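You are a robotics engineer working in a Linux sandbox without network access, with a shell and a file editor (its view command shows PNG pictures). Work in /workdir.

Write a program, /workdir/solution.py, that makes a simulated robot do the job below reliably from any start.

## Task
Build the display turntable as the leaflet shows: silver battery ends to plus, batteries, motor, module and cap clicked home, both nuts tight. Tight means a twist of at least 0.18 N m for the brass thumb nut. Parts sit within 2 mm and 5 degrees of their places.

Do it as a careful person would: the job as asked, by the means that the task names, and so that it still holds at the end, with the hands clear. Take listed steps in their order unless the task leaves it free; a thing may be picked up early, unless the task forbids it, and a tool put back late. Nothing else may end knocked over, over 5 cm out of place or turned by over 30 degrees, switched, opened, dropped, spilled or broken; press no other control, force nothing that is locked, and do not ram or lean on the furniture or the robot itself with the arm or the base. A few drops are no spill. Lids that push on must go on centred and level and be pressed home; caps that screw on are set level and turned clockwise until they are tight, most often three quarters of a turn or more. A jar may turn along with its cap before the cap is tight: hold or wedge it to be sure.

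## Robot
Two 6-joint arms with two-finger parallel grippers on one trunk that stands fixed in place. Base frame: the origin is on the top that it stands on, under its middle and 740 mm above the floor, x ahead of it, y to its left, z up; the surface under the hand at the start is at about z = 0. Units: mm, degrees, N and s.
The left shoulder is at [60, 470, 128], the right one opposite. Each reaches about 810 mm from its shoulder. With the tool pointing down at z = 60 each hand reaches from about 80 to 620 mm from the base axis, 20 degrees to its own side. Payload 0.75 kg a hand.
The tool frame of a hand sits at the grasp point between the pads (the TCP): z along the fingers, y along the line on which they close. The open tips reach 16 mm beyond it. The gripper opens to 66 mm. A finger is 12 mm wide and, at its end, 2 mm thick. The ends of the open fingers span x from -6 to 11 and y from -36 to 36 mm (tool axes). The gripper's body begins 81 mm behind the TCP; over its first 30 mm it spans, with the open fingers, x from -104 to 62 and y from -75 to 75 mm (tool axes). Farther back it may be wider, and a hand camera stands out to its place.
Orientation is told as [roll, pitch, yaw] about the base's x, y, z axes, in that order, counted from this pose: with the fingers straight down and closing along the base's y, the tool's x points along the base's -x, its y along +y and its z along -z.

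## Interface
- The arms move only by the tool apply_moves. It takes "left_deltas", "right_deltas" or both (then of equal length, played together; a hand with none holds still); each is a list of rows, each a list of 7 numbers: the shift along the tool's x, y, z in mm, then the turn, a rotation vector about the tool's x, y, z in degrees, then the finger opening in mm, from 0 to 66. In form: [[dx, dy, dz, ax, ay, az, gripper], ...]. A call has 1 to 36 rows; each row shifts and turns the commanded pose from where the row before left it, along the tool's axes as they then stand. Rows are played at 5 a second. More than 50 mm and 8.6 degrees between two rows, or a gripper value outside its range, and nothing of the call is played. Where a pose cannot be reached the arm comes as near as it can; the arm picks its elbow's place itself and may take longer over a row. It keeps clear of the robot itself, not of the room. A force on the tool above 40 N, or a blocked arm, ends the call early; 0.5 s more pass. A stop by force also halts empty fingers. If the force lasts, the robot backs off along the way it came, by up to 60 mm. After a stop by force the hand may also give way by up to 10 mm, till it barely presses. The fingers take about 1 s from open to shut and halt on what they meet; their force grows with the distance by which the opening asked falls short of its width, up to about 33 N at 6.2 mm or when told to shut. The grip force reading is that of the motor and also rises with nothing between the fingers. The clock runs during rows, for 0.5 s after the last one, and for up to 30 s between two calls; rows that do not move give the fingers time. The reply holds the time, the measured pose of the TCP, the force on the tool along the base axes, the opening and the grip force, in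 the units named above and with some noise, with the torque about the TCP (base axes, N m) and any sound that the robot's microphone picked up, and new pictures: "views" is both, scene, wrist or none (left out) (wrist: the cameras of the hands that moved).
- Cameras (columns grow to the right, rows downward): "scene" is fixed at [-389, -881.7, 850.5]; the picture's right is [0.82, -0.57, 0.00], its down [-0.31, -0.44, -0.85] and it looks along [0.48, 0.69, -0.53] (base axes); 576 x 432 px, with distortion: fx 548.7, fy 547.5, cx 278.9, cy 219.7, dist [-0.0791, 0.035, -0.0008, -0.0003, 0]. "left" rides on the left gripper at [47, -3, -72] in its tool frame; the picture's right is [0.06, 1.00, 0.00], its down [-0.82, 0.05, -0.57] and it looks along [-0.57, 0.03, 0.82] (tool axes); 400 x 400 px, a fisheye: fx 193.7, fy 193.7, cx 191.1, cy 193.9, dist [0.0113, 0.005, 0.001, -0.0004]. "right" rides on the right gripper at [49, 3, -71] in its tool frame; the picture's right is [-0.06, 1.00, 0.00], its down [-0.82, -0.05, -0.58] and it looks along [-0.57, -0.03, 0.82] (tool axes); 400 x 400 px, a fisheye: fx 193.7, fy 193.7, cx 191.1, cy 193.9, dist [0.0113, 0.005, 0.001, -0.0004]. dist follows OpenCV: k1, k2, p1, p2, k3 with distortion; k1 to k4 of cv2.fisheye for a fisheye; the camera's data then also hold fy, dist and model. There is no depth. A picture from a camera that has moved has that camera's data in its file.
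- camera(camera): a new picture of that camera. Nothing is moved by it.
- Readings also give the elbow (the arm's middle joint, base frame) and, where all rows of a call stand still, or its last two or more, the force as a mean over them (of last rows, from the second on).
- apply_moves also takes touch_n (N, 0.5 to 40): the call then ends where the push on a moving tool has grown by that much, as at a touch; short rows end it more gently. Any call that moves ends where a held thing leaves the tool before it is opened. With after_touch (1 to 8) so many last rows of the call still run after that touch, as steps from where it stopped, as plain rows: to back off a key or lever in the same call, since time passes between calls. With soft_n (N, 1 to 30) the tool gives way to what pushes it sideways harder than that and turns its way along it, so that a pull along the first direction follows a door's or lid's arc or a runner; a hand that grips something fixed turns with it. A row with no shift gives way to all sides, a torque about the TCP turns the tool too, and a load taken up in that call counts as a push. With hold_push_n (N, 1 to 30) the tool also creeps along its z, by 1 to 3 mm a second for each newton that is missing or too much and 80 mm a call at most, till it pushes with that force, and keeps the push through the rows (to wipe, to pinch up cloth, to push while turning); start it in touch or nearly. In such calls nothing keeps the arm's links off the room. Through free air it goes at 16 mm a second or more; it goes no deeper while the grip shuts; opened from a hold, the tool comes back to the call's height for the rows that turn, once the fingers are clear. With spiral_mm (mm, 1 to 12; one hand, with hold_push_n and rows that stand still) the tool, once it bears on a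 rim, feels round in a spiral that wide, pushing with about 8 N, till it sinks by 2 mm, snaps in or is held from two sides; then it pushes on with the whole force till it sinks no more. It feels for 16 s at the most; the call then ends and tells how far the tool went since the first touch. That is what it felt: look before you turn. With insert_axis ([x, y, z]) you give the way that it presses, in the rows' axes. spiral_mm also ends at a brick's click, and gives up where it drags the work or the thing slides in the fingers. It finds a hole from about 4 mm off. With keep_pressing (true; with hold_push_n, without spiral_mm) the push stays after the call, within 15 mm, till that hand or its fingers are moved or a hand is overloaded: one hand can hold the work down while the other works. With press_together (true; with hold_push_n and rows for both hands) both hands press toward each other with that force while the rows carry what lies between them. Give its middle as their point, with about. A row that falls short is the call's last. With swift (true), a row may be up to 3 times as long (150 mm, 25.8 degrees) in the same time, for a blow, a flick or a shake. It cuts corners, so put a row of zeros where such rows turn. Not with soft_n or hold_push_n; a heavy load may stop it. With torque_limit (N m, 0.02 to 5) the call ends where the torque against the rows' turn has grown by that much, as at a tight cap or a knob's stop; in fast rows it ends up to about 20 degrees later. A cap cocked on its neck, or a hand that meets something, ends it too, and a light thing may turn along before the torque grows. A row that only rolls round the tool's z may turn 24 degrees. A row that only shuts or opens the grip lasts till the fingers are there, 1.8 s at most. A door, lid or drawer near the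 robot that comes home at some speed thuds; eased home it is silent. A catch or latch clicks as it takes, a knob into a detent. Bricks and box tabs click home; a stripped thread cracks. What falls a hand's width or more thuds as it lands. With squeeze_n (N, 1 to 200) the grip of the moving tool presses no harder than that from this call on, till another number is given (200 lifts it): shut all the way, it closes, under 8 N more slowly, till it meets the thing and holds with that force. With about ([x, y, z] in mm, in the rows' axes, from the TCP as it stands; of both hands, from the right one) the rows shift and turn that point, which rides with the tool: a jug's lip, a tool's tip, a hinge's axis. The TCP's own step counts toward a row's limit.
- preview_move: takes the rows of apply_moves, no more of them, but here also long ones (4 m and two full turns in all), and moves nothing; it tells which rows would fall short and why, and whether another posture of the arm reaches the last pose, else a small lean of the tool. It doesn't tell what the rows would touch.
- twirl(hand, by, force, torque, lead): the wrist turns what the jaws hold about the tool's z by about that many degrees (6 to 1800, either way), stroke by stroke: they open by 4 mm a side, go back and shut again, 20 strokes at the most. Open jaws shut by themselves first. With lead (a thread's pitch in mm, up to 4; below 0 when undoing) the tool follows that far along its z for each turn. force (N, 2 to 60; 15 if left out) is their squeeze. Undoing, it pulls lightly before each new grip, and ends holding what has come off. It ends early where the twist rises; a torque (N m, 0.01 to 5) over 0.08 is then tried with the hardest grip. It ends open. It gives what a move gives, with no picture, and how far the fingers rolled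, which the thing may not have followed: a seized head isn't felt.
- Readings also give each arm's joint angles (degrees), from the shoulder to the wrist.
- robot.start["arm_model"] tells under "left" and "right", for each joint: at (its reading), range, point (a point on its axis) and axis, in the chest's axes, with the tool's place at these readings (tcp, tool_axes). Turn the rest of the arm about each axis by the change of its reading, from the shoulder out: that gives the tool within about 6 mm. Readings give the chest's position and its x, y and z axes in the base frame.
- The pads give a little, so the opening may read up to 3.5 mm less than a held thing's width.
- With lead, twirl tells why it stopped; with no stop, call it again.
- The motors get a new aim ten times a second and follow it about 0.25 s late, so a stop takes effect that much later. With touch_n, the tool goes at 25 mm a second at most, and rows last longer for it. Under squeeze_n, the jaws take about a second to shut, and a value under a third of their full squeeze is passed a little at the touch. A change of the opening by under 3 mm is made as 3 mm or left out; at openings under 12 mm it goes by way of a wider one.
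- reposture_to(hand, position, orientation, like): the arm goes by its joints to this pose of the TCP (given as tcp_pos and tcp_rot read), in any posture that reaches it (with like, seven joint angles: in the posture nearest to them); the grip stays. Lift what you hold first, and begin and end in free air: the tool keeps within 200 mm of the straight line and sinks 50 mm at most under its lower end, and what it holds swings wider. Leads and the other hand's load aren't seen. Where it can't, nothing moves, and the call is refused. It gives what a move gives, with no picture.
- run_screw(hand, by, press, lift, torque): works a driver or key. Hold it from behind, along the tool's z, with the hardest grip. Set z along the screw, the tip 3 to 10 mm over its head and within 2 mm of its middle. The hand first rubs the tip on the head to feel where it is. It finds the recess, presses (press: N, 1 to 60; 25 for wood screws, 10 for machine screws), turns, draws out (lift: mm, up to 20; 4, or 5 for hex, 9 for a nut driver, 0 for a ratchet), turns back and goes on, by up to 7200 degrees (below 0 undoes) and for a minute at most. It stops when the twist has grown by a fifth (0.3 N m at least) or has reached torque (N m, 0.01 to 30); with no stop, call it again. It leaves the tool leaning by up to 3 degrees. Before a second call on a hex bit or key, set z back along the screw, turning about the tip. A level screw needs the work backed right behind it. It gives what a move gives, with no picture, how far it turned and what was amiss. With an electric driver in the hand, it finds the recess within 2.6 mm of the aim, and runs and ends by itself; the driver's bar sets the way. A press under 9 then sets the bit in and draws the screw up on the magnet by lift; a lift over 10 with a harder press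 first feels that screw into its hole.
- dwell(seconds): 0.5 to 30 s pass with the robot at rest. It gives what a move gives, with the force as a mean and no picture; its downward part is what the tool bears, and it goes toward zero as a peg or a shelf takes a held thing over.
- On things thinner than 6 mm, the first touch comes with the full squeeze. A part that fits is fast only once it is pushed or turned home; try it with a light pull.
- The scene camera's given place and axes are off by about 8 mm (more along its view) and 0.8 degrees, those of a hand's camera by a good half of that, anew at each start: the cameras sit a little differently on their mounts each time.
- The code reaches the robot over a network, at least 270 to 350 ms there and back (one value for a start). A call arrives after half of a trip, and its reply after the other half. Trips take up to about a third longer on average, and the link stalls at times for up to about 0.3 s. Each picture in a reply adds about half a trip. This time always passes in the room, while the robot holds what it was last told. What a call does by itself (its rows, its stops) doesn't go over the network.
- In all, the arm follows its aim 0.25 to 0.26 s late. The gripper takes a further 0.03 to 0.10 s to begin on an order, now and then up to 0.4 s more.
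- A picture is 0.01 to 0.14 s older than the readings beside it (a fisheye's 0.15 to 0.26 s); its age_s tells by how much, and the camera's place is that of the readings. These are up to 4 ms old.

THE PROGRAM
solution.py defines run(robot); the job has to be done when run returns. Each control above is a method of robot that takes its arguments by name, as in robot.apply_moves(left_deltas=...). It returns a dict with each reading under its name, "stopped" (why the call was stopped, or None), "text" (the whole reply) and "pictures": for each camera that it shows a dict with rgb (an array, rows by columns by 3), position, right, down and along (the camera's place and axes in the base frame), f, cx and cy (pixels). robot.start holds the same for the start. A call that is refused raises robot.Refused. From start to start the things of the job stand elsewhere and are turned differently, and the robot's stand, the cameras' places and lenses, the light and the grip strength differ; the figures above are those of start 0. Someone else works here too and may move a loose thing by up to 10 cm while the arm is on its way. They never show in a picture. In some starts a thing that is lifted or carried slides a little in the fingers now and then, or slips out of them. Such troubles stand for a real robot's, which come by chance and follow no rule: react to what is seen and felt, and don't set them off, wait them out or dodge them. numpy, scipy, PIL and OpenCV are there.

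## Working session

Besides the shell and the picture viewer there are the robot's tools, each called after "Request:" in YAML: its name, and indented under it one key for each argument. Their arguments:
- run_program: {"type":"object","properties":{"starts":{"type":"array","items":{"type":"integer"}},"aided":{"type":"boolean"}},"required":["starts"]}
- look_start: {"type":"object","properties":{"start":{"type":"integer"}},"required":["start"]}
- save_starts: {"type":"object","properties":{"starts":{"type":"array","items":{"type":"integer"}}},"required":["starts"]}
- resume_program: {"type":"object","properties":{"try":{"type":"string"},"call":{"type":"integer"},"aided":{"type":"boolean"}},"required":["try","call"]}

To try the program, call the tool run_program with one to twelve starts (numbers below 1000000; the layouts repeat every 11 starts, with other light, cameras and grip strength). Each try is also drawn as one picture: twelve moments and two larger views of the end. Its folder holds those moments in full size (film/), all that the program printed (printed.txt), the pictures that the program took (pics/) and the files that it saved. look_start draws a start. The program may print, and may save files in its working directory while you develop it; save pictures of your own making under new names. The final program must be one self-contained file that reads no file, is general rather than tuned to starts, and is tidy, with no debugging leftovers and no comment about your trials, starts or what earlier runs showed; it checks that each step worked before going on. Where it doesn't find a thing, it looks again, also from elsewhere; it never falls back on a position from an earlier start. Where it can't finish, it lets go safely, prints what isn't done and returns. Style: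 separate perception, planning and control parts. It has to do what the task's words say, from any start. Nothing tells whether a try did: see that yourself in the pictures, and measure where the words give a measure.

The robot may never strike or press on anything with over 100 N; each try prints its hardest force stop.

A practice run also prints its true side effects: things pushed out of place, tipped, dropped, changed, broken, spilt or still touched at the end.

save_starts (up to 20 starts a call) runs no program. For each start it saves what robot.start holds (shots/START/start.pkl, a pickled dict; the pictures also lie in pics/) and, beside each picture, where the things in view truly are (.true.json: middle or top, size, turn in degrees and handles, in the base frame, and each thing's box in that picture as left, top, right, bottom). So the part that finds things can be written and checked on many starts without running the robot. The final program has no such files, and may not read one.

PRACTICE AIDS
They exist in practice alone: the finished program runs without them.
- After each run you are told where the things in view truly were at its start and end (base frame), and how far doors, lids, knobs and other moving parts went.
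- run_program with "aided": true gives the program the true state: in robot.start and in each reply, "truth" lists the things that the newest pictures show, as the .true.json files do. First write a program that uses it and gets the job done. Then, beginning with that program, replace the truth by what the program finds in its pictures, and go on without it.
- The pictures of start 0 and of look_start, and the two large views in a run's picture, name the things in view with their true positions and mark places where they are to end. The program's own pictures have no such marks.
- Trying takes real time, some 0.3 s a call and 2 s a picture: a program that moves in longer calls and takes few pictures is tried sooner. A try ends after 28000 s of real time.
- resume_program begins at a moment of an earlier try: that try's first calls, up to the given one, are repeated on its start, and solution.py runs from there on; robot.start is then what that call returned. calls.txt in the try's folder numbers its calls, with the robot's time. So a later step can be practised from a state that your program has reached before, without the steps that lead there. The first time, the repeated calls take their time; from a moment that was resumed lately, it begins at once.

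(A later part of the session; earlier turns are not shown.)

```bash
            views = [blob.picture] if spot is None else pictures
            parts.append(recognise(workplace, kind, blob, views))
            if parts[-1].score < 0.6 and kind is CAP:
                parts.append(recognise(workplace, kind, blob, views, tumbled=True))
    return [part for part in parts if part.score > kind.least_score]


def take_stock(workplace, pictures, kinds, spot=None):
    """The loose parts of these kinds that pictures show.

    Pictures that one arm took of one spot are used together; else each is judged by itself.
    """
    found, unjudged = [], list(SEARCH_ORDER)
    for group in SEARCH_ORDER:
        unjudged.remove(group)
        if set(group) & set(kinds):
            later = [kind for other in unjudged if set(other) & set(kinds) for kind in other]
            others = [part for part in workplace.loose if part.kind not in (*group, *later)]
            known = workplace.assembly() + workplace.furniture() + [
                (part.kind.shape, part.pose) for part in others + found]
            parts = [part for kind in group if workplace.needed(kind)
                     for part in sight(workplace, kind, pictures, known, spot)]
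            for part in sorted(parts, key=lambda part: -part.score):
                if not any(part.overlaps(other) for other in found if other.kind in group):
                    found.append(part)
    return found


def track(part, picture):
    """A part's pose in a newer picture, or None if it is no longer there."""
    fit = fit_shape(part.kind.shape, part.pose, [picture], doubt(part.kind, 2.5, 0.4, 0.6, 5))
    score = fit.score * likeness(part.kind, fit.pose, picture)
    log("  track", gap(part.pose, fit.pose), fit.score, score, fit.points)
    return fit.pose if score > 0.3 and length(gap(part.pose, fit.pose)[:3]) < 4 else None


def squared_up(kind, held):
    """A part's pose in the hand once the closing jaws have brought it into line."""
    closing = held[1, :3]
    across = unit(closing * (Y if kind.grip_turns == 2 else X + Y))
    rotation = held[:3, :3] @ turn_between(across, closing)
    middle = carry(inverse(held), Fingers.PAD) * Z
    return pose(rotation, carry(held, middle) * (X + Z) - rotation @ middle)


def find_in_hand(kind, held, picture):
    """How a part sits between the jaws, where it may have slid and swung."""
    guess, pads = picture.hand @ held, picture.hand @ shift(*Fingers.PAD)
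    firm = fit_shape(kind.shape, guess, [picture], (0.6, 0.3, 0.5, 0.5, 1, 1), (2, 1.4, 1, 0.8), pivot=pads)
    starts = [picture.hand @ shift(x, 0, z) @ held for x, z in ((0, 0), (4, 0), (-4, 0), (0, 5))]
    slid = max((fit_shape(kind.shape, guess, [picture], (4, 0.4, 4, 1, 10, 3), (4, 3, 2, 1.4, 1, 0.8),
                          start=start, pivot=pads) for start in starts), key=lambda fit: fit.score)
    log("  inhand", *(f"{gap(pads, f.pose @ inverse(guess) @ pads)} {f.score:.2f}" for f in (firm, slid)), firm.points)
    best = slid if slid.score > firm.score + 0.06 else firm
    return inverse(picture.hand) @ best.pose


def refit_chassis(workplace, pictures, hiders=()):
    """The chassis's pose in newer pictures, or None if they do not show it about where it was."""
    fit = fit_shape(CHASSIS, workplace.chassis, pictures, (2, 2, 0.3, 0.1, 0.1, 1),
                    hiders=[*workplace.assembly()[1:], *hiders])
    log("  chassis", gap(workplace.chassis, fit.pose), fit.score, fit.points)
    level = shift(*fit.pose[:3, 3]) @ spin(heading(fit.pose[:3, 0]))
    return level if fit.score > 0.4 and fit.points > 100 else None


def find_in_seat(workplace, kind, seat, pictures):
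    """The fit of a part that should be in its seat."""
    place = workplace.chassis @ seat
    fit = fit_shape(kind.shape, place, pictures, doubt(kind, 2, 2, 3, 4), hiders=workplace.assembly())
    log("  seated", gap(place, fit.pose), fit.score, max(likeness(kind, fit.pose, p) for p in pictures), fit.points)
    return fit


def find_square(red_gear, pictures):
    """How the square on the red gear's shaft is turned in the gear's frame."""
    fits = [fit_shape(SQUARE_SHAFT, red_gear @ spin(yaw), pictures, (1, 1, 1, 0.3, 0.3, 10), (2, 1.4, 1, 0.8))
            for yaw in range(0, 90, 15)]
    log("  square", [(round(f.score, 2), round(heading(f.pose[:3, 0]) % 90, 1)) for f in fits])
    return max(fits, key=lambda fit: fit.score).pose
E
cat > src/40_planning.py <<'E'
# =====================================================================================
# Planning
# =====================================================================================

PAD = Fingers.PAD
LEANS = (0, 7, -7, 14, -14, 21, -21, 28, -28, 36, -36, 45, -45, 55, -55)
HAND_BODY = np.array([(x, y, -78.0) for x in np.linspace(-104, 66, 11) for y in np.linspace(-75, 75, 9)]
                     + [(x, y, z) for x in (-104, 80) for y in (-75, 0, 75) for z in (-115, -170)]
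                     + [(x, y, -62.0) for x in (35, 50, 65) for y in (-18, 0, 18)])
RELAY_COST = 5.0


@lru_cache
def hand_points(opening):
    """Points on the hand, and the room that each needs."""
    points = np.vstack([Fingers(opening).surface(), HAND_BODY])
    return points, np.clip(1.0 + 0.07 * (Fingers.TIP_Z - points[:, 2]), 1.0, 8.0)


def hand_clearance(workplace, hand, opening, but=None):
    points, room = hand_points(round(opening))
    return float((workplace.distance(carry(hand, points), but) - room).min())


def widest_opening(workplace, hand, kind, margins, but=None):
    """A part's width with the first of these margins that leaves the fingers clear."""
    openings = [min(kind.width + margin, 66) for margin in margins]
    return next((opening for opening in openings if hand_clearance(workplace, hand, opening, but) > 2.5),
                openings[-1])


def elbow_room(workplace, arm, joints):
    return workplace.from_wall(arm.chain.elbow_corners(joints)).min() - 14


def posture(workplace, arm, hand):
    """The joint angles for a pose, or None if it is out of reach or the elbow has no room."""
    joints = arm.solve(hand)
    return joints if joints is not None and elbow_room(workplace, arm, joints) > 0 else None


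def outward(arm, point):
    return unit((point - arm.chain.shoulder) * (X + Y))


def roll_of(arm, hand):
    """How far a hand is turned from the arm's own direction."""
    return wrap(heading(np.cross(hand[:3, 1], Z)) - heading(outward(arm, hand[:3, 3])))


def aimed(arm, point, offset, roll, lean=(0, 0, 0)):
    """The pose of a hand that points down, rolled and leant, with a point at that offset from it."""
    rotation = turn(lean) @ turn(Z * (heading(outward(arm, point)) + roll)) @ POINTING_DOWN
    return pose(rotation, point - rotation @ offset)


def rest_pose(arm):
    return pose(POINTING_DOWN, arm.chain.shoulder + (280, -30 * np.sign(arm.chain.shoulder[1]), 92))


def viewpoint(workplace, arm, point, offset, roll, lean=(0, 0, 0)):
    """A clear pose that is as near as can be to the aimed one, or None."""
    changes = itertools.product((0, 8, -8, 16, -16, 24, -24, 32, 40), (0, 30, -30), (0, 25, 50))
    for tip, swing, back in sorted(changes, key=lambda c: abs(c[0]) + 0.5 * abs(c[1]) + 0.6 * c[2]):
        hand = aimed(arm, point, offset + back * Z, roll + swing, lean + tip * np.cross(outward(arm, point), Z))
        if (arm.chain.stretch(hand) < 0.97 and hand_clearance(workplace, hand, 66) > 10
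                and posture(workplace, arm, hand) is not None):
            return hand
    return None


def survey_points(workplace, stagger):
    """Points of the bench to look at, in rows across the mat."""
    points = []
    for row, y in enumerate(np.arange(-400, 560, 180) + 90 * stagger):
        xs = np.array([-170, -10, 140]) + 45 * stagger
        points += [carry(workplace.mat, (x, y, BOARD_TOP)) for x in xs[::(-1) ** row]
                   if abs(y) > 130 or x < -80]
    return points


def grip_of(kind, yaw, lean):
    """The hand's pose in a part's frame."""
    height = kind.tips + 7 * abs(np.sin(lean * RAD)) + (Fingers.TIP_Z - PAD[2]) * np.cos(lean * RAD)
    return spin(yaw) @ shift(0, 0, height) @ pitch(lean) @ pose(POINTING_DOWN) @ shift(*-PAD)


def strain(arm, hand):
    """A quick measure of how awkward a pose is for an arm."""
    stretch = arm.chain.stretch(moved(hand, 20 * Z))
    if stretch > 0.988:
        return np.inf
    roll = roll_of(arm, hand)
    return ((max(stretch - 0.92, 0) / 0.04) ** 2 + (angle_between(hand[:3, 2], -Z) / 16) ** 2
            + (roll / 150) ** 2 + (max(abs(roll) - 140, 0) / 15) ** 2)


def crowding(workplace, arm, hand, opening, but=None):
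    """A measure of how near the hand comes to other things; infinite if it cannot be there."""
    raised = moved(hand, 15 * Z)
    clearance = hand_clearance(workplace, hand, opening, but)
    if clearance < 0 or posture(workplace, arm, raised) is None or arm.solve(hand) is None:
        return np.inf
    above = hand_clearance(workplace, raised, opening, but)
    return 3 * max(1 - clearance / 2, 0) ** 2 + 6 * max(1 - above / 10, 0) ** 2


def easiest(workplace, arm, hands, opening, but=None):
    """The cost of the best of these poses of the hand, and that pose or None."""
    best = np.inf, None
    for cost, hand in sorted(((strain(arm, hand), hand) for hand in hands), key=lambda item: item[0]):
        if cost >= best[0]:
            break
        cost += crowding(workplace, arm, hand, opening, but)
        if cost < best[0]:
            best = cost, hand
    return best


def turns_of(target, symmetry):
    return [target @ spin(k * 360 / symmetry) for k in range(symmetry)]


@dataclass
class Carry:
    """A way to take a part somewhere: to its seat or, for another grip, to a stopover."""
    cost: float = np.inf
    grip: np.ndarray = None
    stopover: np.ndarray = None


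def plan_carry(workplace, arm, part, target, symmetry, bound=np.inf, but=None):
    """The grip with which an arm best takes a part to a target pose or a symmetric one."""
    kind, best, but = part.kind, Carry(bound), but or part
    yaws = np.arange(kind.grip_turns) * 360 / kind.grip_turns
    options = []
    for lean in LEANS:
        for first in yaws[yaws < 360 / symmetry]:
            grips = [grip_of(kind, yaw, lean) for yaw in yaws[(yaws - first) % (360 / symmetry) == 0]]
            ends = ([part.pose @ grip for grip in grips],
                    [turned @ grips[0] for turned in turns_of(target, symmetry)])
            least = sum(min(strain(arm, hand) for hand in hands) for hands in ends)
            options.append((least + (lean / 20) ** 2, lean, ends))
    for least, lean, (takes, puts) in sorted(options, key=lambda option: option[0]):
        if least >= best.cost:
            break
        taking, hand = easiest(workplace, arm, takes, kind.width + 9, but)
        if taking < best.cost:
            cost = taking + easiest(workplace, arm, puts, kind.width + 6, but)[0] + (lean / 20) ** 2
            if cost < best.cost:
                best = Carry(cost, inverse(part.pose) @ hand)
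    return best if best.grip is not None else Carry()


def free_spots(workplace, part, arms):
    """Level places before the robot with room for a part; those that suit these arms come first."""
    radius, spots = max(part.kind.radius, 16), []
    disc = np.vstack([share * radius * circle(16) for share in (0.3, 0.65, 1)])
    for x, y in itertools.product(np.arange(115, 480, 12), np.arange(-120, 121, 15)):
        floors = workplace.floor((x, y, 0) + (radius + 6) * circle(16))
        spot = np.array([x, y, floors[0]])
        cost = sum(strain(arm, aimed(arm, spot, 20 * Z, 0)) for arm in arms)
        if np.ptp(floors) == 0 and cost < np.inf and workplace.could_lie_at(spot + radius * X):
            room = workplace.room(spot + disc + 6 * Z, part).min()
            if room > 7:
                spots.append((cost + 3 * (1 - room / 40) ** 2 + (max(170 - x, 0) / 60) ** 2, spot))
    chosen = []
    for _, spot in sorted(spots, key=lambda item: item[0]):
        if all(length(spot - other) > 30 for other in chosen):
            chosen.append(spot)
    return [shift(*spot) for spot in chosen]


def plan_delivery(workplace, arm, arms, part, target):
    """How an arm best starts a part on its way to a target, straight or by way of a stopover."""
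    symmetry = part.kind.symmetry
    best = plan_carry(workplace, arm, part, target, symmetry)
    for second in arms:
        for spot in free_spots(workplace, part, {arm, second})[:3] if best.cost > RELAY_COST + 1 else ():
            bound = best.cost - RELAY_COST
            last = plan_carry(workplace, second, Part(part.kind, spot), target, symmetry, bound, part)
            if last.cost < bound:
                first = plan_carry(workplace, arm, part, spot, 24, bound - last.cost)
                if first.cost < np.inf:
                    best = Carry(first.cost + last.cost + RELAY_COST, first.grip, spot)
    return best


def within_reach(workplace, arm, hand):
    """That pose, or else the nearest one toward or away from the shoulder that the arm can take."""
    away = outward(arm, hand[:3, 3])
    for _ in range(60):
        if arm.chain.stretch(hand) > 0.985:
            hand = moved(hand, -4 * away)
        elif arm.chain.stretch(hand) < 0.75 and posture(workplace, arm, hand) is None:
            hand = moved(hand, 8 * away)
        else:
            break
    return hand


def loaded_clearance(workplace, arm, hand, opening):
    """How clear of everything a hand and what it holds would be at that pose."""
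    if arm.load is None:
        return hand_clearance(workplace, hand, opening)
    skin = carry(hand @ arm.held, arm.load.shape.skin)
    return min(hand_clearance(workplace, hand, arm.width), workplace.distance(skin).min())


def plan_travel(workplace, arm, goal, opening):
    """Joint angles along the lowest way to a pose that keeps the hand and its load clear."""
    start = arm.hand
    needed = min(loaded_clearance(workplace, arm, end, opening) for end in (start, goal)) - 1
    best = -np.inf, None
    low, high = sorted((start[2, 3], goal[2, 3]))
    for height in [low, *(high + np.arange(0, 180, 20))]:
        stops = [within_reach(workplace, arm, moved(end, (height - end[2, 3]) * Z))
                 for end in (start, goal) if height > end[2, 3] + 3] + [goal]
        way = arm.route(stops)
        if way is None:
            continue
        margin = np.inf
        for joints in way:
            hand = arm.calibration.hand(joints)
            aside = min(length((hand - end)[:2, 3]) + length(gap(hand, end)[3:]) for end in (start, goal))
            margin = min(margin, elbow_room(workplace, arm, joints) + 4,
                         loaded_clearance(workplace, arm, hand, opening) - min(needed + 0.5 * aside, 22))
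        if margin >= 0:
            return way
        best = max(best, (margin, way), key=lambda item: item[0])
    log("  tight travel", best[0])
    if best[0] < -12:
        raise Trouble(f"the {arm.side} arm finds no clear way to {goal[:3, 3].round()}")
    return best[1]
E
python3 - <<'E'
p='/workdir/src/50_control.py'; s=open(p).read()
s=s.replace('''        self.aim = self.joints.copy()
        self.sag = self.SAG.copy()
''','''        self.sag = self.SAG.copy()
        self.forget_aim()
        self.load = self.held = None  # the kind of part in the hand, and its pose there
''')
s=s.replace('''        self.reply = reply

    def solve''','''        self.torque = np.array(reply[side + "_torque"], float)
        self.reply = reply

    def picture(self):
        return Picture(self.reply["pictures"][self.side], self.joints, self.width, self.calibration)

    def solve''')
s=s.replace('''                self.forget_aim()
                return self.look() if look else None
        if look:
            shot = self.reply["pictures"][self.side]
            return Picture(shot, self.joints, self.width, self.calibration)
        return None
''','''                self.forget_aim()
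                raise Stopped(f"the {self.side} arm stopped: {self.reply['stopped'] or 'out of reach'}")
        return self.picture() if look else None
''')
s=s.replace('''        self.aim = np.array(joints)

    def forget_aim(self):
        """After a stop, or a move of the robot's own, the aim is where the arm is."""
        self.aim = self.joints + self.sag
''','''        self.aim, self.knows_aim = np.array(joints), True

    def forget_aim(self):
        """After a stop the motors' aim is only known to be about where the arm is."""
        self.aim, self.knows_aim = self.joints + self.sag, False

    def set_opening(self, opening):
        self.play([], opening, still=2)
''')
s=s.replace('''        """Joint angles along a smooth way round the shoulder, through these poses."""''','''        """Joint angles along a smooth way round the shoulder through these poses, or None."""''')
s=s.replace('''                raise OutOfReach(f"the {self.side} arm cannot reach {stop[:3, 3].round()}")
''','''                return None
''')
s=s.replace('''        return self.follow(self.route([goal], stride), opening, look)
''','''        way = self.route([goal], stride)
        if way is None:
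            raise Trouble(f"the {self.side} arm cannot reach {goal[:3, 3].round()}")
        return self.follow(way, opening, look)

    def rise(self, height, look=False):
        """Lifts the hand straight up, as far as the arm reaches."""
        start, zeros, way = self.hand, self.calibration.zeros, [self.joints]
        for up in np.linspace(0, height, int(height / 8) + 2)[1:]:
            higher = moved(start, up * Z)
            joints = self.chain.inverse(higher, way[-1] + zeros)
            if joints is None or self.chain.stretch(higher) > 0.993:
                break
            way.append(joints - zeros)
        return self.follow([joints - self.FRICTION * np.sign(way[0] - joints) * (abs(way[0] - joints) > 0.1)
                            for joints in way[1:]], look=look)
''')
s=s.replace('''                raise OutOfReach(f"the {self.side} arm cannot lower its hand there")''','''                raise Trouble(f"the {self.side} arm cannot lower its hand there")''')
s=s.replace('''    def bearing_down(self''','''    def settle(self, goal, point):
        """Two steps of all joints that bring the hand, and above all that point of it, to a pose."""
        for _ in range(2):
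            jacobian, hand = self.chain.jacobian(self.joints + self.calibration.zeros, point)
            error = np.r_[carry(goal, point) - carry(hand, point), turn_of(goal[:3, :3] @ hand[:3, :3].T)]
            self.step(np.linalg.solve(jacobian, error))

    def relax(self):
        self.play([self.joints + self.sag])

    def bearing_down(self''')
open(p,'w').write(s)
E
cat > src/60_crew.py <<'E'
class Crew:
    """Both arms in the workplace: one works while the other keeps out of its way."""

    def __init__(self, robot):
        self.arms = [Arm(robot, side) for side in ("left", "right")]
        self.workplace = None

    def nearest(self, point):
        return min(self.arms, key=lambda arm: length(point - arm.chain.shoulder))

    def get_clear(self, arm, opening):
        """Lifts a hand till it is in free air, with its fingers as they are and at that opening."""
        widest = max(opening, arm.width)
        heights = np.arange(0, 121, 15)
        height = next((up for up in heights if loaded_clearance(
            self.workplace, arm, moved(arm.hand, up * Z), widest) > (4 if arm.knows_aim else 15)), heights[-1])
        if height:
            arm.rise(height)
        if not arm.knows_aim:
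            arm.reposture(arm.aim)

    def move(self, arm, goal, opening=None, look=False):
        opening = arm.opening if opening is None else opening
        self.get_clear(arm, opening)
        return arm.follow(plan_travel(self.workplace, arm, goal, opening), opening, look)

    def park(self, arm):
        if length((arm.hand - rest_pose(arm))[:3, 3]) > 50:
            self.move(arm, rest_pose(arm))

    def travel(self, arm, goal, opening=None, look=False):
        for other in self.arms:
            if other is not arm:
                self.park(other)
        return self.move(arm, goal, opening, look)

    def view(self, arm, point, offset, roll, lean=(0, 0, 0)):
        """A list with a picture of a point, or an empty one if the arm cannot get there."""
        hand = viewpoint(self.workplace, arm, point, np.array(offset, float), roll, np.array(lean, float))
        try:
            return [] if hand is None else [self.travel(arm, hand, 66, look=True)]
        except Trouble as trouble:
            log("  no view", trouble)
            return []

    def close_views(self, arm, point, large=False):
        """Pictures of a point from two sides."""
        roll = np.clip(roll_of(arm, arm.hand), -90, 90)
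        offsets = [(30, 0, 120), (30, 0, 95)] if large else [(0, 0, 70), (10, 0, 55)]
        pictures = self.view(arm, point, offsets[0], roll)
        for side in (-np.copysign(1, roll), np.copysign(1, roll)):
            if len(pictures) < 2:
                pictures += self.view(arm, point, offsets[1], roll + 85 * side)
        if not pictures:
            raise Trouble(f"the {arm.side} arm gets no view of {point.round()}")
        return pictures


class Scout:
    """Takes the cameras round the workplace and keeps the knowledge of it up to date."""

    # Views of the chassis that tell most about an arm: roll, distance and lean.
    CALIBRATION_VIEWS = [(0, 150, (0, 0, 0)), (70, 140, (0, 0, 0)), (140, 140, (0, 0, 0)),
                         (30, 170, (0, 14, 0)), (0, 130, (20, 0, 0)), (0, 130, (-20, 0, 0)),
                         (-30, 120, (0, -24, 0)), (-70, 140, (0, 0, 0)), (-140, 140, (0, 0, 0))]

    def __init__(self, crew):
        self.crew = crew

    @property
    def workplace(self):
        return self.crew.workplace

    def get_bearings(self):
        """Calibrates both arms on the chassis and gives them one frame."""
        left, right = self.crew.arms
        for arm in (left, right):
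            self._learn_fingers(arm, arm.picture())
            arm.reposture(arm.solve(rest_pose(arm)))
        for arm in (right, left):
            self._calibrate(arm)
        right.chain.relocate(left.calibration.chassis @ inverse(right.calibration.chassis))

    @staticmethod
    def _learn_fingers(arm, picture):
        fit = find_fingers(picture)
        if fit:
            arm.calibration.add_fingers(picture, fit)
            arm.calibration.solve()

    def _calibrate(self, arm):
        calibration, side = arm.calibration, np.sign(arm.chain.shoulder[1])
        self._learn_fingers(arm, arm.play([], 66, still=3, look=True))
        for x, y in ((340, 90), (330, 20), (260, 60), (400, 160), (260, 160)):
            hand = aimed(arm, np.array([x, y * side, BOARD_TOP]), (35, 0, 200), 25 * side)
            while arm.chain.stretch(hand) > 0.97:
                hand = moved(hand, -10 * outward(arm, hand[:3, 3]))
            picture = arm.go(hand, look=True)
            fit = search_chassis(picture, chassis_guesses(picture))
            if fit:
                break
        else:
            raise Trouble(f"the {arm.side} hand's camera does not find the chassis")
        calibration.add_chassis(picture, fit)
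        calibration.solve()
        for roll, distance, lean in self.CALIBRATION_VIEWS:
            self.crew.workplace = Workplace(calibration.chassis)
            for picture in self.crew.view(arm, carry(calibration.chassis, DECK * Z), (35, 0, distance), roll, lean):
                if not calibration.finger_views:
                    self._learn_fingers(arm, picture)
                    picture.locate(calibration)
                fit = (search_chassis(picture, [calibration.chassis])
                       or search_chassis(picture, chassis_guesses(picture)))
                if fit:
                    calibration.add_chassis(picture, fit)
                    calibration.solve()
        log("calibrated", arm.side, calibration.values, len(calibration.chassis_views), len(calibration.finger_views))
        if len(calibration.chassis_views) < 4 or not calibration.finger_views:
            raise Trouble(f"the {arm.side} arm could not be calibrated")
        self.crew.workplace = Workplace(calibration.chassis)
        if arm.side == "right":
            self.crew.park(arm)

    def survey(self, stagger=0.0):
        """Looks over the whole bench for the parts that are still needed."""
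        points, pictures = survey_points(self.workplace, stagger), []
        for arm in self.crew.arms:
            share = [point for point in points if self.crew.nearest(point) is arm]
            for point in share[::1 if arm.side == "left" else -1]:
                pictures += self.crew.view(arm, point, (20, 0, 155), 60 * stagger)
        self.workplace.loose = []
        self.workplace.note(take_stock(self.workplace, pictures, [kind for kind, _ in LEAFLET]))
        log("SURVEY", len(pictures), [(p.kind.name, p.position.round().tolist(), round(p.score, 2)) for p in self.workplace.loose])

    def look_around(self, kind, point):
        """Searches the surroundings of a point for a kind of part."""
        arm, pictures = self.crew.nearest(point), []
        for roll, offset in ((-110, (-10, 0, 125)), (0, (-10, 0, 125)), (110, (-10, 0, 125))):
            pictures += self.crew.view(arm, point, offset, roll)
        self.workplace.note(take_stock(self.workplace, pictures, [kind]))

    def inspect(self, arm, part):
        """Takes a close look at a part and its neighbours; returns the part as it is now."""
        kind, spot = part.kind, part.middle
        pictures = self.crew.close_views(arm, part.position + kind.height * Z, kind.radius > 50)
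        kinds = {other.kind for other in self.workplace.loose if length(other.middle - spot) < 220}
        found = take_stock(self.workplace, pictures, kinds, spot)
        log("  inspect", arm.side, [(p.kind.name, p.position.round(1).tolist(), round(tilt_of(p.pose)), round(p.score, 2)) for p in found])
        self.workplace.forget(part)
        self.workplace.note(found)
        same = [other for other in found if other.kind is kind and length(other.middle - spot) < 30]
        if not same:
            if not any(other.kind is kind or other.overlaps(part) for other in found) and part.score > 0.45:
                self.look_around(kind, spot)
            raise Trouble(f"the {kind.name} is not where it was seen")
        return max(same, key=lambda other: other.score)

    def check_chassis(self, pictures, hiders=()):
        """Follows small shifts of the chassis; tells whether the pictures show it."""
        chassis = refit_chassis(self.workplace, pictures, hiders)
        if chassis is not None:
            self.workplace.move_chassis(chassis)
        return chassis is not None

    def is_seated(self, arm, kind, seat):
        """Whether a close look shows a part in its seat."""
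        top = carry(self.workplace.chassis @ seat, kind.height * Z)
        pictures = self.crew.close_views(arm, top, kind.radius > 50)
        self.check_chassis(pictures, [(kind.shape, self.workplace.chassis @ seat)])
        fit = find_in_seat(self.workplace, kind, seat, pictures)
        error = gap(self.workplace.chassis @ seat, fit.pose)
        return fit.score > 0.3 and length(error[:3]) < 2.5 and length(error[3:]) < 6

    def square_turn(self):
        """How the square that takes the platter is turned on the chassis."""
        gear = next(part for part in self.workplace.built if part.kind is RED)
        top = carry(gear.pose, 48 * Z)
        pictures = self.crew.close_views(self.crew.nearest(top), top)
        self.check_chassis(pictures)
        return spin(heading((inverse(self.workplace.chassis) @ find_square(gear.pose, pictures))[:3, 0]))
E
cat > src/70_builder.py <<'E'
class Handler:
    """Picks parts up, brings them to places and lets them go."""

    # Where to try, in mm from the aim, when a part does not go on.
    PECKS = [0 * X, 0 * X, *(1.3 * circle(6)[[0, 3, 1, 4, 2, 5]]), *(2.6 * circle(8))]

    def __init__(self, crew, scout):
        self.crew, self.scout = crew, scout

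    @property
    def workplace(self):
        return self.crew.workplace

    def pick(self, arm, part, grip):
        kind, workplace = part.kind, self.workplace
        hover = within_reach(workplace, arm, moved(part.pose @ grip, 45 * Z))
        opening = widest_opening(workplace, hover, kind, (30, 20, 14, 9), part)
        self._follow_part(part, self.crew.travel(arm, hover, opening, look=True))
        goal = part.pose @ grip
        arm.go(moved(goal, 20 * Z), widest_opening(workplace, goal, kind, (16, 12, 9), part), stride=14)
        arm.approach(goal, PAD, Z, (14, 8, 3, 0))
        self._follow_part(part, arm.look())
        goal = part.pose @ grip
        miss = carry(inverse(arm.hand) @ goal, PAD) - PAD
        log("  miss", miss, arm.force)
        if abs(miss[2]) > 3.5:
            raise Trouble(f"the fingers do not get down to the {kind.name}")
        if abs(miss[0]) > 1.5 or abs(miss[1]) > 2.5:
            arm.steer(goal, PAD, 0 * Z, by_wrist=True)
        before = inverse(arm.hand) @ part.pose
        opening = arm.opening
        arm.set_opening(0)
        picture = arm.look()
        log("  closed", arm.width, arm.squeeze, arm.force)
        if not -3.5 < arm.width - kind.width < 1.5:
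            arm.set_opening(opening)
            raise Trouble(f"the fingers missed the {kind.name}")
        workplace.forget(part)
        arm.load, arm.held = kind, find_in_hand(kind, squared_up(kind, before), picture)
        self.check_load(arm, arm.rise(30, look=True))

    @staticmethod
    def _follow_part(part, picture):
        seen = track(part, picture)
        if seen is None:
            raise Trouble(f"the {part.kind.name} has moved")
        part.pose = seen

    @staticmethod
    def check_load(arm, picture):
        """Makes sure that the part is still in the hand, and finds how it sits there."""
        if arm.has_lost_load():
            raise Trouble(f"the {arm.load.name} has slipped out")
        arm.held = find_in_hand(arm.load, arm.held, picture)

    def bring(self, arm, target, symmetry, height):
        """Takes the load to some height over a target; returns the turn of the target it chose."""
        kind = arm.load
        hands = [turned @ inverse(arm.held) for turned in turns_of(target, symmetry)]
        goal = easiest(self.workplace, arm, hands, kind.width + 4)[1]
        if goal is None:
            raise Trouble(f"the {kind.name} cannot be put there as it is held")
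        target = goal @ arm.held
        picture = self.crew.travel(arm, within_reach(self.workplace, arm, moved(goal, height * Z)), look=True)
        self.check_load(arm, picture)
        return target, picture

    def put_down(self, arm, spot):
        """Stands the load on a free spot."""
        kind = arm.load
        target, _ = self.bring(arm, spot, 24, 28)
        goal, point = target @ inverse(arm.held), arm.held[:3, 3]
        arm.approach(goal, point, Z, (18, 11, 6))
        arm.heard = ""
        arm.lower(goal, point, 2.5, enough=-6)
        place = arm.hand @ arm.held
        self.release(arm)
        self.workplace.note([Part(kind, shift(*place[:2, 3], spot[2, 3]) @ spin(heading(place[:3, 0])))])

    def release(self, arm):
        opening = widest_opening(self.workplace, arm.hand, arm.load, (16, 12, 9, 6))
        arm.load = None
        arm.relax()
        arm.set_opening(opening)
        arm.rise(30)

    def insert(self, arm, seat, standing_off=0.0):
        """Puts the load into its seat on the chassis, or on it if it stands off by so much."""
        kind, workplace = arm.load, self.workplace
        target, picture = self.bring(arm, workplace.chassis @ seat, kind.symmetry,
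                                     kind.guide + (32 if kind.radius > 50 else 24))
        seat = inverse(workplace.chassis) @ target
        self.scout.check_chassis([picture], [(kind.shape, arm.hand @ arm.held)])
        for count, peck in enumerate(self.PECKS):
            arm.approach(workplace.chassis @ seat @ inverse(arm.held), arm.held[:3, 3], Z,
                         kind.guide + np.array((20, 15, 11) if count == 0 else (11,)))
            self.check_load(arm, arm.look())
            goal, point = moved(workplace.chassis @ seat, peck) @ inverse(arm.held), arm.held[:3, 3]
            arm.approach(goal, point, Z, kind.guide + np.array((8.5, 6.5, 4.5, 3, 1.5)))
            log("  at", carry(arm.hand, point) - carry(goal, point))
            arm.heard = ""
            height = arm.lower(goal, point, 3, standing_off - (3 if kind.clicks or standing_off else 1))
            if kind.clicks and height < kind.guide - 1.5 or kind.clicks and count % 2:
                height = arm.lower(goal, point, 28, -4)
            self.check_load(arm, arm.look())
            error = gap(workplace.chassis @ seat, arm.hand @ arm.held)
            log("  down", height, error, arm.heard)
            if "snap" in arm.heard if kind.clicks else error[2] < standing_off + 2.5 and length(error[:2]) < 3:
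                return self.release(arm)
            arm.rise(max(kind.guide + 14 - height, 4))
        raise Trouble(f"the {kind.name} does not go into its place")


class NutDriver:
    """Turns a thumb nut down its stud with the wrist, and tight."""

    STROKE = 300.0       # degrees
    SINKS = 0.8          # mm a stroke
    START = 6.0          # mm over the plate, where the thread takes the nut
    TIGHT = 0.31         # N m as read; a third of it is the wrist's own friction
    GRIP = np.array([0.0, 0.0, Fingers.TIP_Z + NUT.tips])  # the nut's underside, from the tool

    def __init__(self, crew, seat):
        self.crew, self.foot = crew, carry(crew.workplace.chassis, seat[:3, 3])
        self.arm = crew.nearest(self.foot)

    def hand_at(self, height, roll):
        return aimed(self.arm, self.foot + height * Z, self.GRIP, roll)

    def come_down(self, height, roll):
        arm, goal = self.arm, self.hand_at(height, roll)
        hover = within_reach(self.crew.workplace, arm, moved(goal, 26 * Z))
        self.crew.travel(arm, hover, NUT.width + 14)
        arm.approach(goal, self.GRIP, Z, (16, 12, 7, 2))

    def grip(self, height):
        arm = self.arm
        arm.settle(self.hand_at(height, roll_of(arm, arm.hand)), self.GRIP)
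        arm.set_opening(0)
        if not -3.5 < arm.width - NUT.width < 1.5:
            self.let_go()
            raise Trouble("the fingers missed the nut")
        arm.play([arm.joints + arm.sag + arm.bearing_down(5, self.GRIP)])

    def let_go(self):
        self.arm.play([self.arm.joints + self.arm.sag], NUT.width + 9, still=2)

    def run_down(self, height):
        """Turns the nut till it meets resistance."""
        arm = self.arm
        self.come_down(height, self.STROKE / 2)
        for _ in range(12):
            self.grip(height)
            arm.roll(self.STROKE, rate=23 if height > 2 else 12, torque_limit=0.08)
            snug = bool(arm.reply["stopped"])
            log("  stroke", height, carry(arm.hand, self.GRIP) - self.foot, arm.joints[5], arm.torque[2], arm.width, snug)
            self.let_go()
            if snug:
                return arm.rise(20)
            height = max(height - self.SINKS, 0.3)
            arm.roll(-self.STROKE)
        arm.rise(20)
        raise Trouble("the nut does not run down its thread")

    def tighten(self):
        """Short twists, since the hand would roll off a nut that no longer turns."""
        arm, firm = self.arm, 0
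        self.come_down(0.3, 30)
        for _ in range(8):
            self.grip(0.3)
            arm.roll(12, rate=4)
            twists = [arm.torque[2]]
            for _ in range(2):
                arm.play([])
                twists.append(arm.torque[2])
            log("  twist", twists, (arm.aim - arm.joints) @ arm.chain.clockwise, carry(arm.hand, self.GRIP) - self.foot, arm.width)
            firm += np.mean(twists) > self.TIGHT
            self.let_go()
            if firm == 2:
                return arm.rise(20)
        arm.rise(20)
        raise Trouble("the nut does not get tight")


class Builder:
    """Works through the leaflet, step by step."""

    ATTEMPTS = 10

    def __init__(self, robot):
        self.crew = Crew(robot)
        self.scout = Scout(self.crew)
        self.handler = Handler(self.crew, self.scout)
        self.steps = list(LEAFLET)
        self.surveys = 0

    @property
    def workplace(self):
        return self.crew.workplace

    def build(self):
        self.scout.get_bearings()
        self.scout.survey()
        while self.steps:
            self.install(*self.steps[0])
            self.steps.pop(0)

    def install(self, kind, seat):
        if kind is PLATTER:
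            seat = seat @ self.scout.square_turn()
        for _ in range(self.ATTEMPTS):
            try:
                if self.attempt(kind, seat):
                    break
            except Trouble as trouble:
                print(f"{kind.name}: {trouble}")
                log("TROUBLE", kind.name, trouble)
                self.empty_hands()
        else:
            raise Trouble(f"the {kind.name} could not be fitted")
        self.workplace.built.append(Part(kind, self.workplace.chassis @ seat))
        self.workplace.loose = [part for part in self.workplace.loose if self.workplace.needed(part.kind)]

    def attempt(self, kind, seat):
        """Takes a part toward its seat; tells whether it is now fitted."""
        arm, part = self.choose(kind, seat)
        part = self.scout.inspect(arm, part)
        way = plan_delivery(self.workplace, arm, self.crew.arms, part, self.workplace.chassis @ seat)
        log("PLAN", kind.name, arm.side, way.cost, way.grip is not None and angle_between(way.grip[:3, 2], -Z), way.stopover is not None and way.stopover[:3, 3])
        if way.grip is None:
            raise Trouble(f"no way to grip the {kind.name} is free")
        self.handler.pick(arm, part, way.grip)
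        if way.stopover is not None:
            self.handler.put_down(arm, way.stopover)
            return False
        self.handler.insert(arm, seat, NutDriver.START if kind is NUT else 0.0)
        if kind is NUT:
            driver = NutDriver(self.crew, seat)
            driver.run_down(driver.START)
            driver.tighten()
            arm = driver.arm
        if not self.scout.is_seated(arm, kind, seat):
            log("NOT SEATED?")
        return True

    def choose(self, kind, seat):
        """The arm and the part that suit a step best."""
        for _ in range(2):
            if not self.workplace.candidates(kind):
                self.surveys += 1
                self.scout.survey(stagger=(0.0, 1.0, -1.0, 0.5)[self.surveys % 4])
        pairs = [(arm, part) for part in self.workplace.candidates(kind) for arm in self.crew.arms]
        if not pairs:
            raise Trouble(f"no {kind.name} is to be seen")
        target = self.workplace.chassis @ seat

        def cost(pair):
            arm, part = pair
            direct = plan_carry(self.workplace, arm, part, target, kind.symmetry, 2 * RELAY_COST).cost
            return min(direct, RELAY_COST + 1 + length(part.position - arm.chain.shoulder) / 200)

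        return min(pairs, key=cost)

    def empty_hands(self):
        """After a trouble: notes where a lost part fell, and puts down one that is still held."""
        for arm in self.crew.arms:
            if arm.has_lost_load():
                below = (arm.hand @ arm.held)[:3, 3] * (X + Y)
                self.workplace.loose.append(Part(arm.load, shift(*below[:2], self.workplace.floor(below))))
                log("LOST", arm.load.name, arm.hand[:3, 3], carry(inverse(self.workplace.chassis), below))
                arm.load = None
            elif arm.load:
                self.handler.put_down(arm, free_spots(self.workplace, Part(arm.load, arm.hand), [arm])[0])

    def withdraw(self):
        self.empty_hands()
        for arm in self.crew.arms:
            self.crew.park(arm)


def run(robot):
    builder = Builder(robot)
    try:
        builder.build()
    except (Trouble, robot.Refused) as trouble:
        print(f"Stopped: {trouble}.")
        print("Not done:", ", ".join(kind.name for kind, _ in builder.steps))
    if builder.workplace:
        builder.withdraw()
E
python3 - <<'E'
p='/workdir/src/50_control.py'; s=open(p).read()
s=s.replace('''    def picture(self):''','''    def has_lost_load(self):
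        return self.load is not None and self.width < 0.5 * self.load.width

    def picture(self):''')
open(p,'w').write(s)
E
cat > dev/m_full.py <<'E'
from rec import Rec
import pickle, json, glob, time, traceback
WORDS={'battery':BATTERY,'module':MODULE,'motor':MOTOR,'white':WHITE,'yellow':YELLOW,'blue':BLUE,'red d':RED,'top plate':PLATE,'nut':NUT,'ball':BALL,'platter':PLATTER,'cap':CAP}
class Pk(pickle.Pickler):
    def persistent_id(s,o):
        if isinstance(o,Kind): return ('kind',o.name)
        if isinstance(o,Rec): return ('robot',)
        if isinstance(o,type) and o.__name__ in globals() and globals()[o.__name__] is o and o is not Rec and o.__module__==Kind.__module__: return ('class',o.__name__)
    def reducer_override(s,o):
        if type(o).__module__==Kind.__module__ and not isinstance(o,type) and hasattr(o,'__dict__'):
            d={k:v for k,v in o.__dict__.items() if k not in('_slopes','clear')}|({'_slopes':{}} if isinstance(o,Picture) else {})
            return object.__new__,(type(o),),d
        return NotImplemented
def load(robot,run,tag):
    class U(pickle.Unpickler):
        def persistent_load(s,i): return robot if i[0]=='robot' else globals()[i[1]] if i[0]=='class' else [k for k in WORDS.values() if k.name==i[1]][0]
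    return U(open(glob.glob(f'/workdir/runs/{run}*/state_{tag}.pkl')[0],'rb')).load()
_install=Builder.install; _run=run; T0=time.time()
def install(self,kind,seat):
    robot=self.crew.arms[0].robot; i=len(LEAFLET)-len(self.steps)
    with open(f'state_{i}.pkl','wb') as f: Pk(f).dump(self)
    log('STEP',i,kind.name,'call',robot.n,'sim',max(a.reply['time_s'] for a in self.crew.arms),'wall',time.time()-T0,'cpu',time.process_time())
    _install(self,kind,seat)
Builder.install=install
_take=Arm.take; KNOWN=('time_s','left_','right_','chest','left joints','right joints','pictures','truth')
def take(self,reply):
    _take(self,reply)
    x=[l for l in reply['text'].splitlines() if not l.startswith(KNOWN)]
    if x and x!=['heard: snap']: log('  !!',self.robot.n,x,self.hand[:3,3],self.width)
Arm.take=take
_check=Handler.check_load
def check_load(arm,picture):
    _check(arm,picture); k=arm.load
    T=[t for t in arm.reply.get('truth') or [] if any(w in t['name'] and v is k for w,v in WORDS.items())]
    log('    pic',arm.robot.n,'held',arm.held[:3,3],'tilt',tilt_of(arm.hand@arm.held),'w',arm.width,[(t['centre'],t['tilt']) for t in T if abs(t['centre'][2]-arm.hand[2,3])<28 and length(np.subtract(t['centre'],arm.hand[:3,3]))<50])
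Handler.check_load=staticmethod(check_load)
RESUME=None
def run(robot):
    robot=Rec(robot)
    try:
        if RESUME:
            b=load(robot,*RESUME)
            while b.steps: b.install(*b.steps[0]); b.steps.pop(0)
            b.withdraw()
        else: _run(robot)
    except Exception: log(traceback.format_exc()); print(traceback.format_exc()[-600:])
    log('END',robot.n,time.time()-T0)
E
python3 build.py dev/m_full.py && python3 -c "import solution" && python3 -m pyflakes solution.py 2>&1 | head
```

```text
python3.13: No module named pyflakes
```

Request:
run_program:
  starts: [17,14]
  aided: true

```text
start 17: the program ran to its end; ended at 4558 s after 2813 calls; force stops 0; side effects: none; picture: runs/029_start17/film.png
truly, at the start (base frame, mm): white gear middle [205.0, -433.0, 17.0], turned 127.0 degrees; yellow gear middle [234.0, -191.0, 17.0], turned 45.0 degrees; blue gear middle [213.0, -310.0, 17.0], turned -90.0 degrees; red drive gear middle [342.0, -391.0, 39.0], turned -25.0 degrees; clear top plate middle [373.0, 235.0, 18.0], turned -90.0 degrees; steel ball middle [278.0, 359.0, 17.0], turned -75.0 degrees; steel ball middle [168.0, 334.0, 17.0], turned 150.0 degrees; steel ball middle [152.0, -33.0, 7.0], turned 77.0 degrees; black platter middle [368.0, -265.0, 19.0], turned -90.0 degrees; green battery middle [209.0, 267.0, 17.0], turned 175.0 degrees; green battery middle [225.0, 334.0, 17.0], turned 92.0 degrees; brass thumb nut middle [305.0, 97.0, 17.0], turned -41.0 degrees; brass thumb nut middle [200.0, -119.0, 17.0], turned 120.0 degrees; round motor middle [185.0, 88.0, 22.0], turned 16.0 degrees; speed module middle [179.0, 174.0, 19.0], turned 167.0 degrees; silver centre cap middle [457.0,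 -413.0, 17.0], turned 50.0 degrees
truly, at the end (base frame, mm): white gear middle [282.0, -73.0, 47.0], turned 171.0 degrees; yellow gear middle [309.0, -88.0, 52.0], turned 40.0 degrees; red drive gear middle [311.0, -34.0, 84.0], turned 16.0 degrees; clear top plate middle [311.0, -34.0, 77.0], turned -91.0 degrees; steel ball middle [152.0, -33.0, 7.0], turned 77.0 degrees; black platter middle [368.0, -265.0, 19.0], turned -90.0 degrees; brass thumb nut middle [255.0, 46.0, 79.0], turned -57.0 degrees; brass thumb nut middle [140.0, -114.0, 7.0], turned 156.0 degrees; silver centre cap middle [457.0, -413.0, 17.0], turned 50.0 degrees; yellow paint bottle middle [331.0, -744.0, 41.0], turned -90.0 degrees; needle oil bottle middle [275.0, -744.0, 31.0], turned -90.0 degrees; small colour cup middle [389.0, -744.0, 24.0], turned -90.0 degrees; green paint bottle middle [331.0, -802.0, 41.0], turned -90.0 degrees
motor: the motor cannot be put there as it is held
motor: the motor cannot be put there as it is held
yellow gear: the yellow gear has moved
yellow gear: the yellow gear is not where it was seen
nut: the nut does not get tight
nut: the nut does not go into its place
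nut: the nut does not go into its place
nut: the nut does not go into its place
nut: the nut does not go into its place
nut: the nut does not go into its place
nut: the nut does not go into its place
nut: the nut does not go into its place
nut: the nut does not go into its place
nut: the nut does not go into its place
Stopped: the nut could not be fitted.
Not done: nut, nut, ball, ball, ball, platter, cap

start 14: the program ran to its end; ended at 1381 s after 808 calls; force stops 1, the hardest at 40 N; side effects: turntable motor is still touched; picture: runs/029_start14/film.png
truly, at the start (base frame, mm): white gear middle [213.0, -395.0, 17.0], turned -90.0 degrees; yellow gear middle [207.0, -180.0, 17.0], turned 25.0 degrees; blue gear middle [235.0, -311.0, 17.0], turned -5.0 degrees; red drive gear middle [477.0, -430.0, 36.0], turned 32.0 degrees; clear top plate middle [433.0, 306.0, 18.0], turned -171.0 degrees; steel ball middle [433.0, 192.0, 17.0], turned 55.0 degrees; steel ball middle [203.0, 112.0, 17.0], turned -179.0 degrees; steel ball middle [401.0, 193.0, 17.0], turned -162.0 degrees; black platter middle [368.0, -265.0, 19.0], turned -90.0 degrees; green battery middle [229.0, 351.0, 17.0], turned -179.0 degrees; green battery middle [191.0, 273.0, 19.0], turned 27.0 degrees; brass thumb nut middle [308.0, 148.0, 17.0], turned 23.0 degrees; brass thumb nut middle [273.0, 104.0, 17.0], turned -87.0 degrees; round motor middle [222.0, 172.0, 22.0], turned 51.0 degrees; speed module middle [174.0, 72.0, 19.0], turned -123.0 degrees; silver centre cap middle [332.0, -388.0, 17.0], turned 36.0 degrees
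truly, at the end (base frame, mm): white gear middle [213.0, -395.0, 17.0], turned -90.0 degrees; yellow gear middle [207.0, -180.0, 17.0], turned 25.0 degrees; blue gear middle [235.0, -311.0, 17.0], turned -5.0 degrees; red drive gear middle [484.0, -430.0, 35.0], turned 32.0 degrees; clear top plate middle [432.0, 306.0, 18.0], turned -171.0 degrees; steel ball middle [202.0, 112.0, 17.0], turned -179.0 degrees; black platter middle [368.0, -265.0, 19.0], turned -90.0 degrees; green battery middle [294.0, -5.0, 31.0], turned -82.0 degrees; green battery middle [332.0, 0.0, 31.0], turned -82.0 degrees; brass thumb nut middle [393.0, 137.0, 17.0], turned -24.0 degrees; brass thumb nut middle [272.0, 104.0, 17.0], turned -87.0 degrees; round motor middle [272.0, -53.0, 56.0], turned 82.0 degrees; speed module middle [373.0, -36.0, 29.0], turned -82.0 degrees; silver centre cap middle [332.0, -388.0, 17.0], turned 36.0 degrees; turntable chassis middle [322.0, -63.0, 47.0], turned -82.0 degrees; turntable project board middle [313.0, -40.0, 7.0], turned -90.0 degrees
motor: the left arm stopped: stopped in row 3 (left hand): the force on the tool passed its limit at 40 N (the readings are from after the stop); the commanded pose is now the measured one
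motor: the motor does not go into its place
Stopped: the motor cannot be put there as it is held.
Not done: motor, white gear, yellow gear, blue gear, red gear, top plate, nut, nut, ball, ball, ball, platter, cap

    self.empty_hands()
    ~~~~~~~~~~~~~~~~^^
  File "solution.py", line 2107, in empty_hands
    self.handler.put_down(arm, free_spots(self.workplace, Part(arm.load, arm.hand), [arm])[0])
    ~~~~~~~~~~~~~~~~~~~~~^^^^^^^^^^^^^^^^^^^^^^^^^^^^^^^^^^^^^^^^^^^^^^^^^^^^^^^^^^^^^^^^^^^^^
  File "solution.py", line 1905, in put_down
    target, _ = self.bring(arm, spot, 24, 28)
                ~~~~~~~~~~^^^^^^^^^^^^^^^^^^^
  File "solution.py", line 1896, in bring
    raise Trouble(f"the {kind.name} cannot be put there as it is held")
<run_path>.Trouble: the motor cannot be put there as it is held
```

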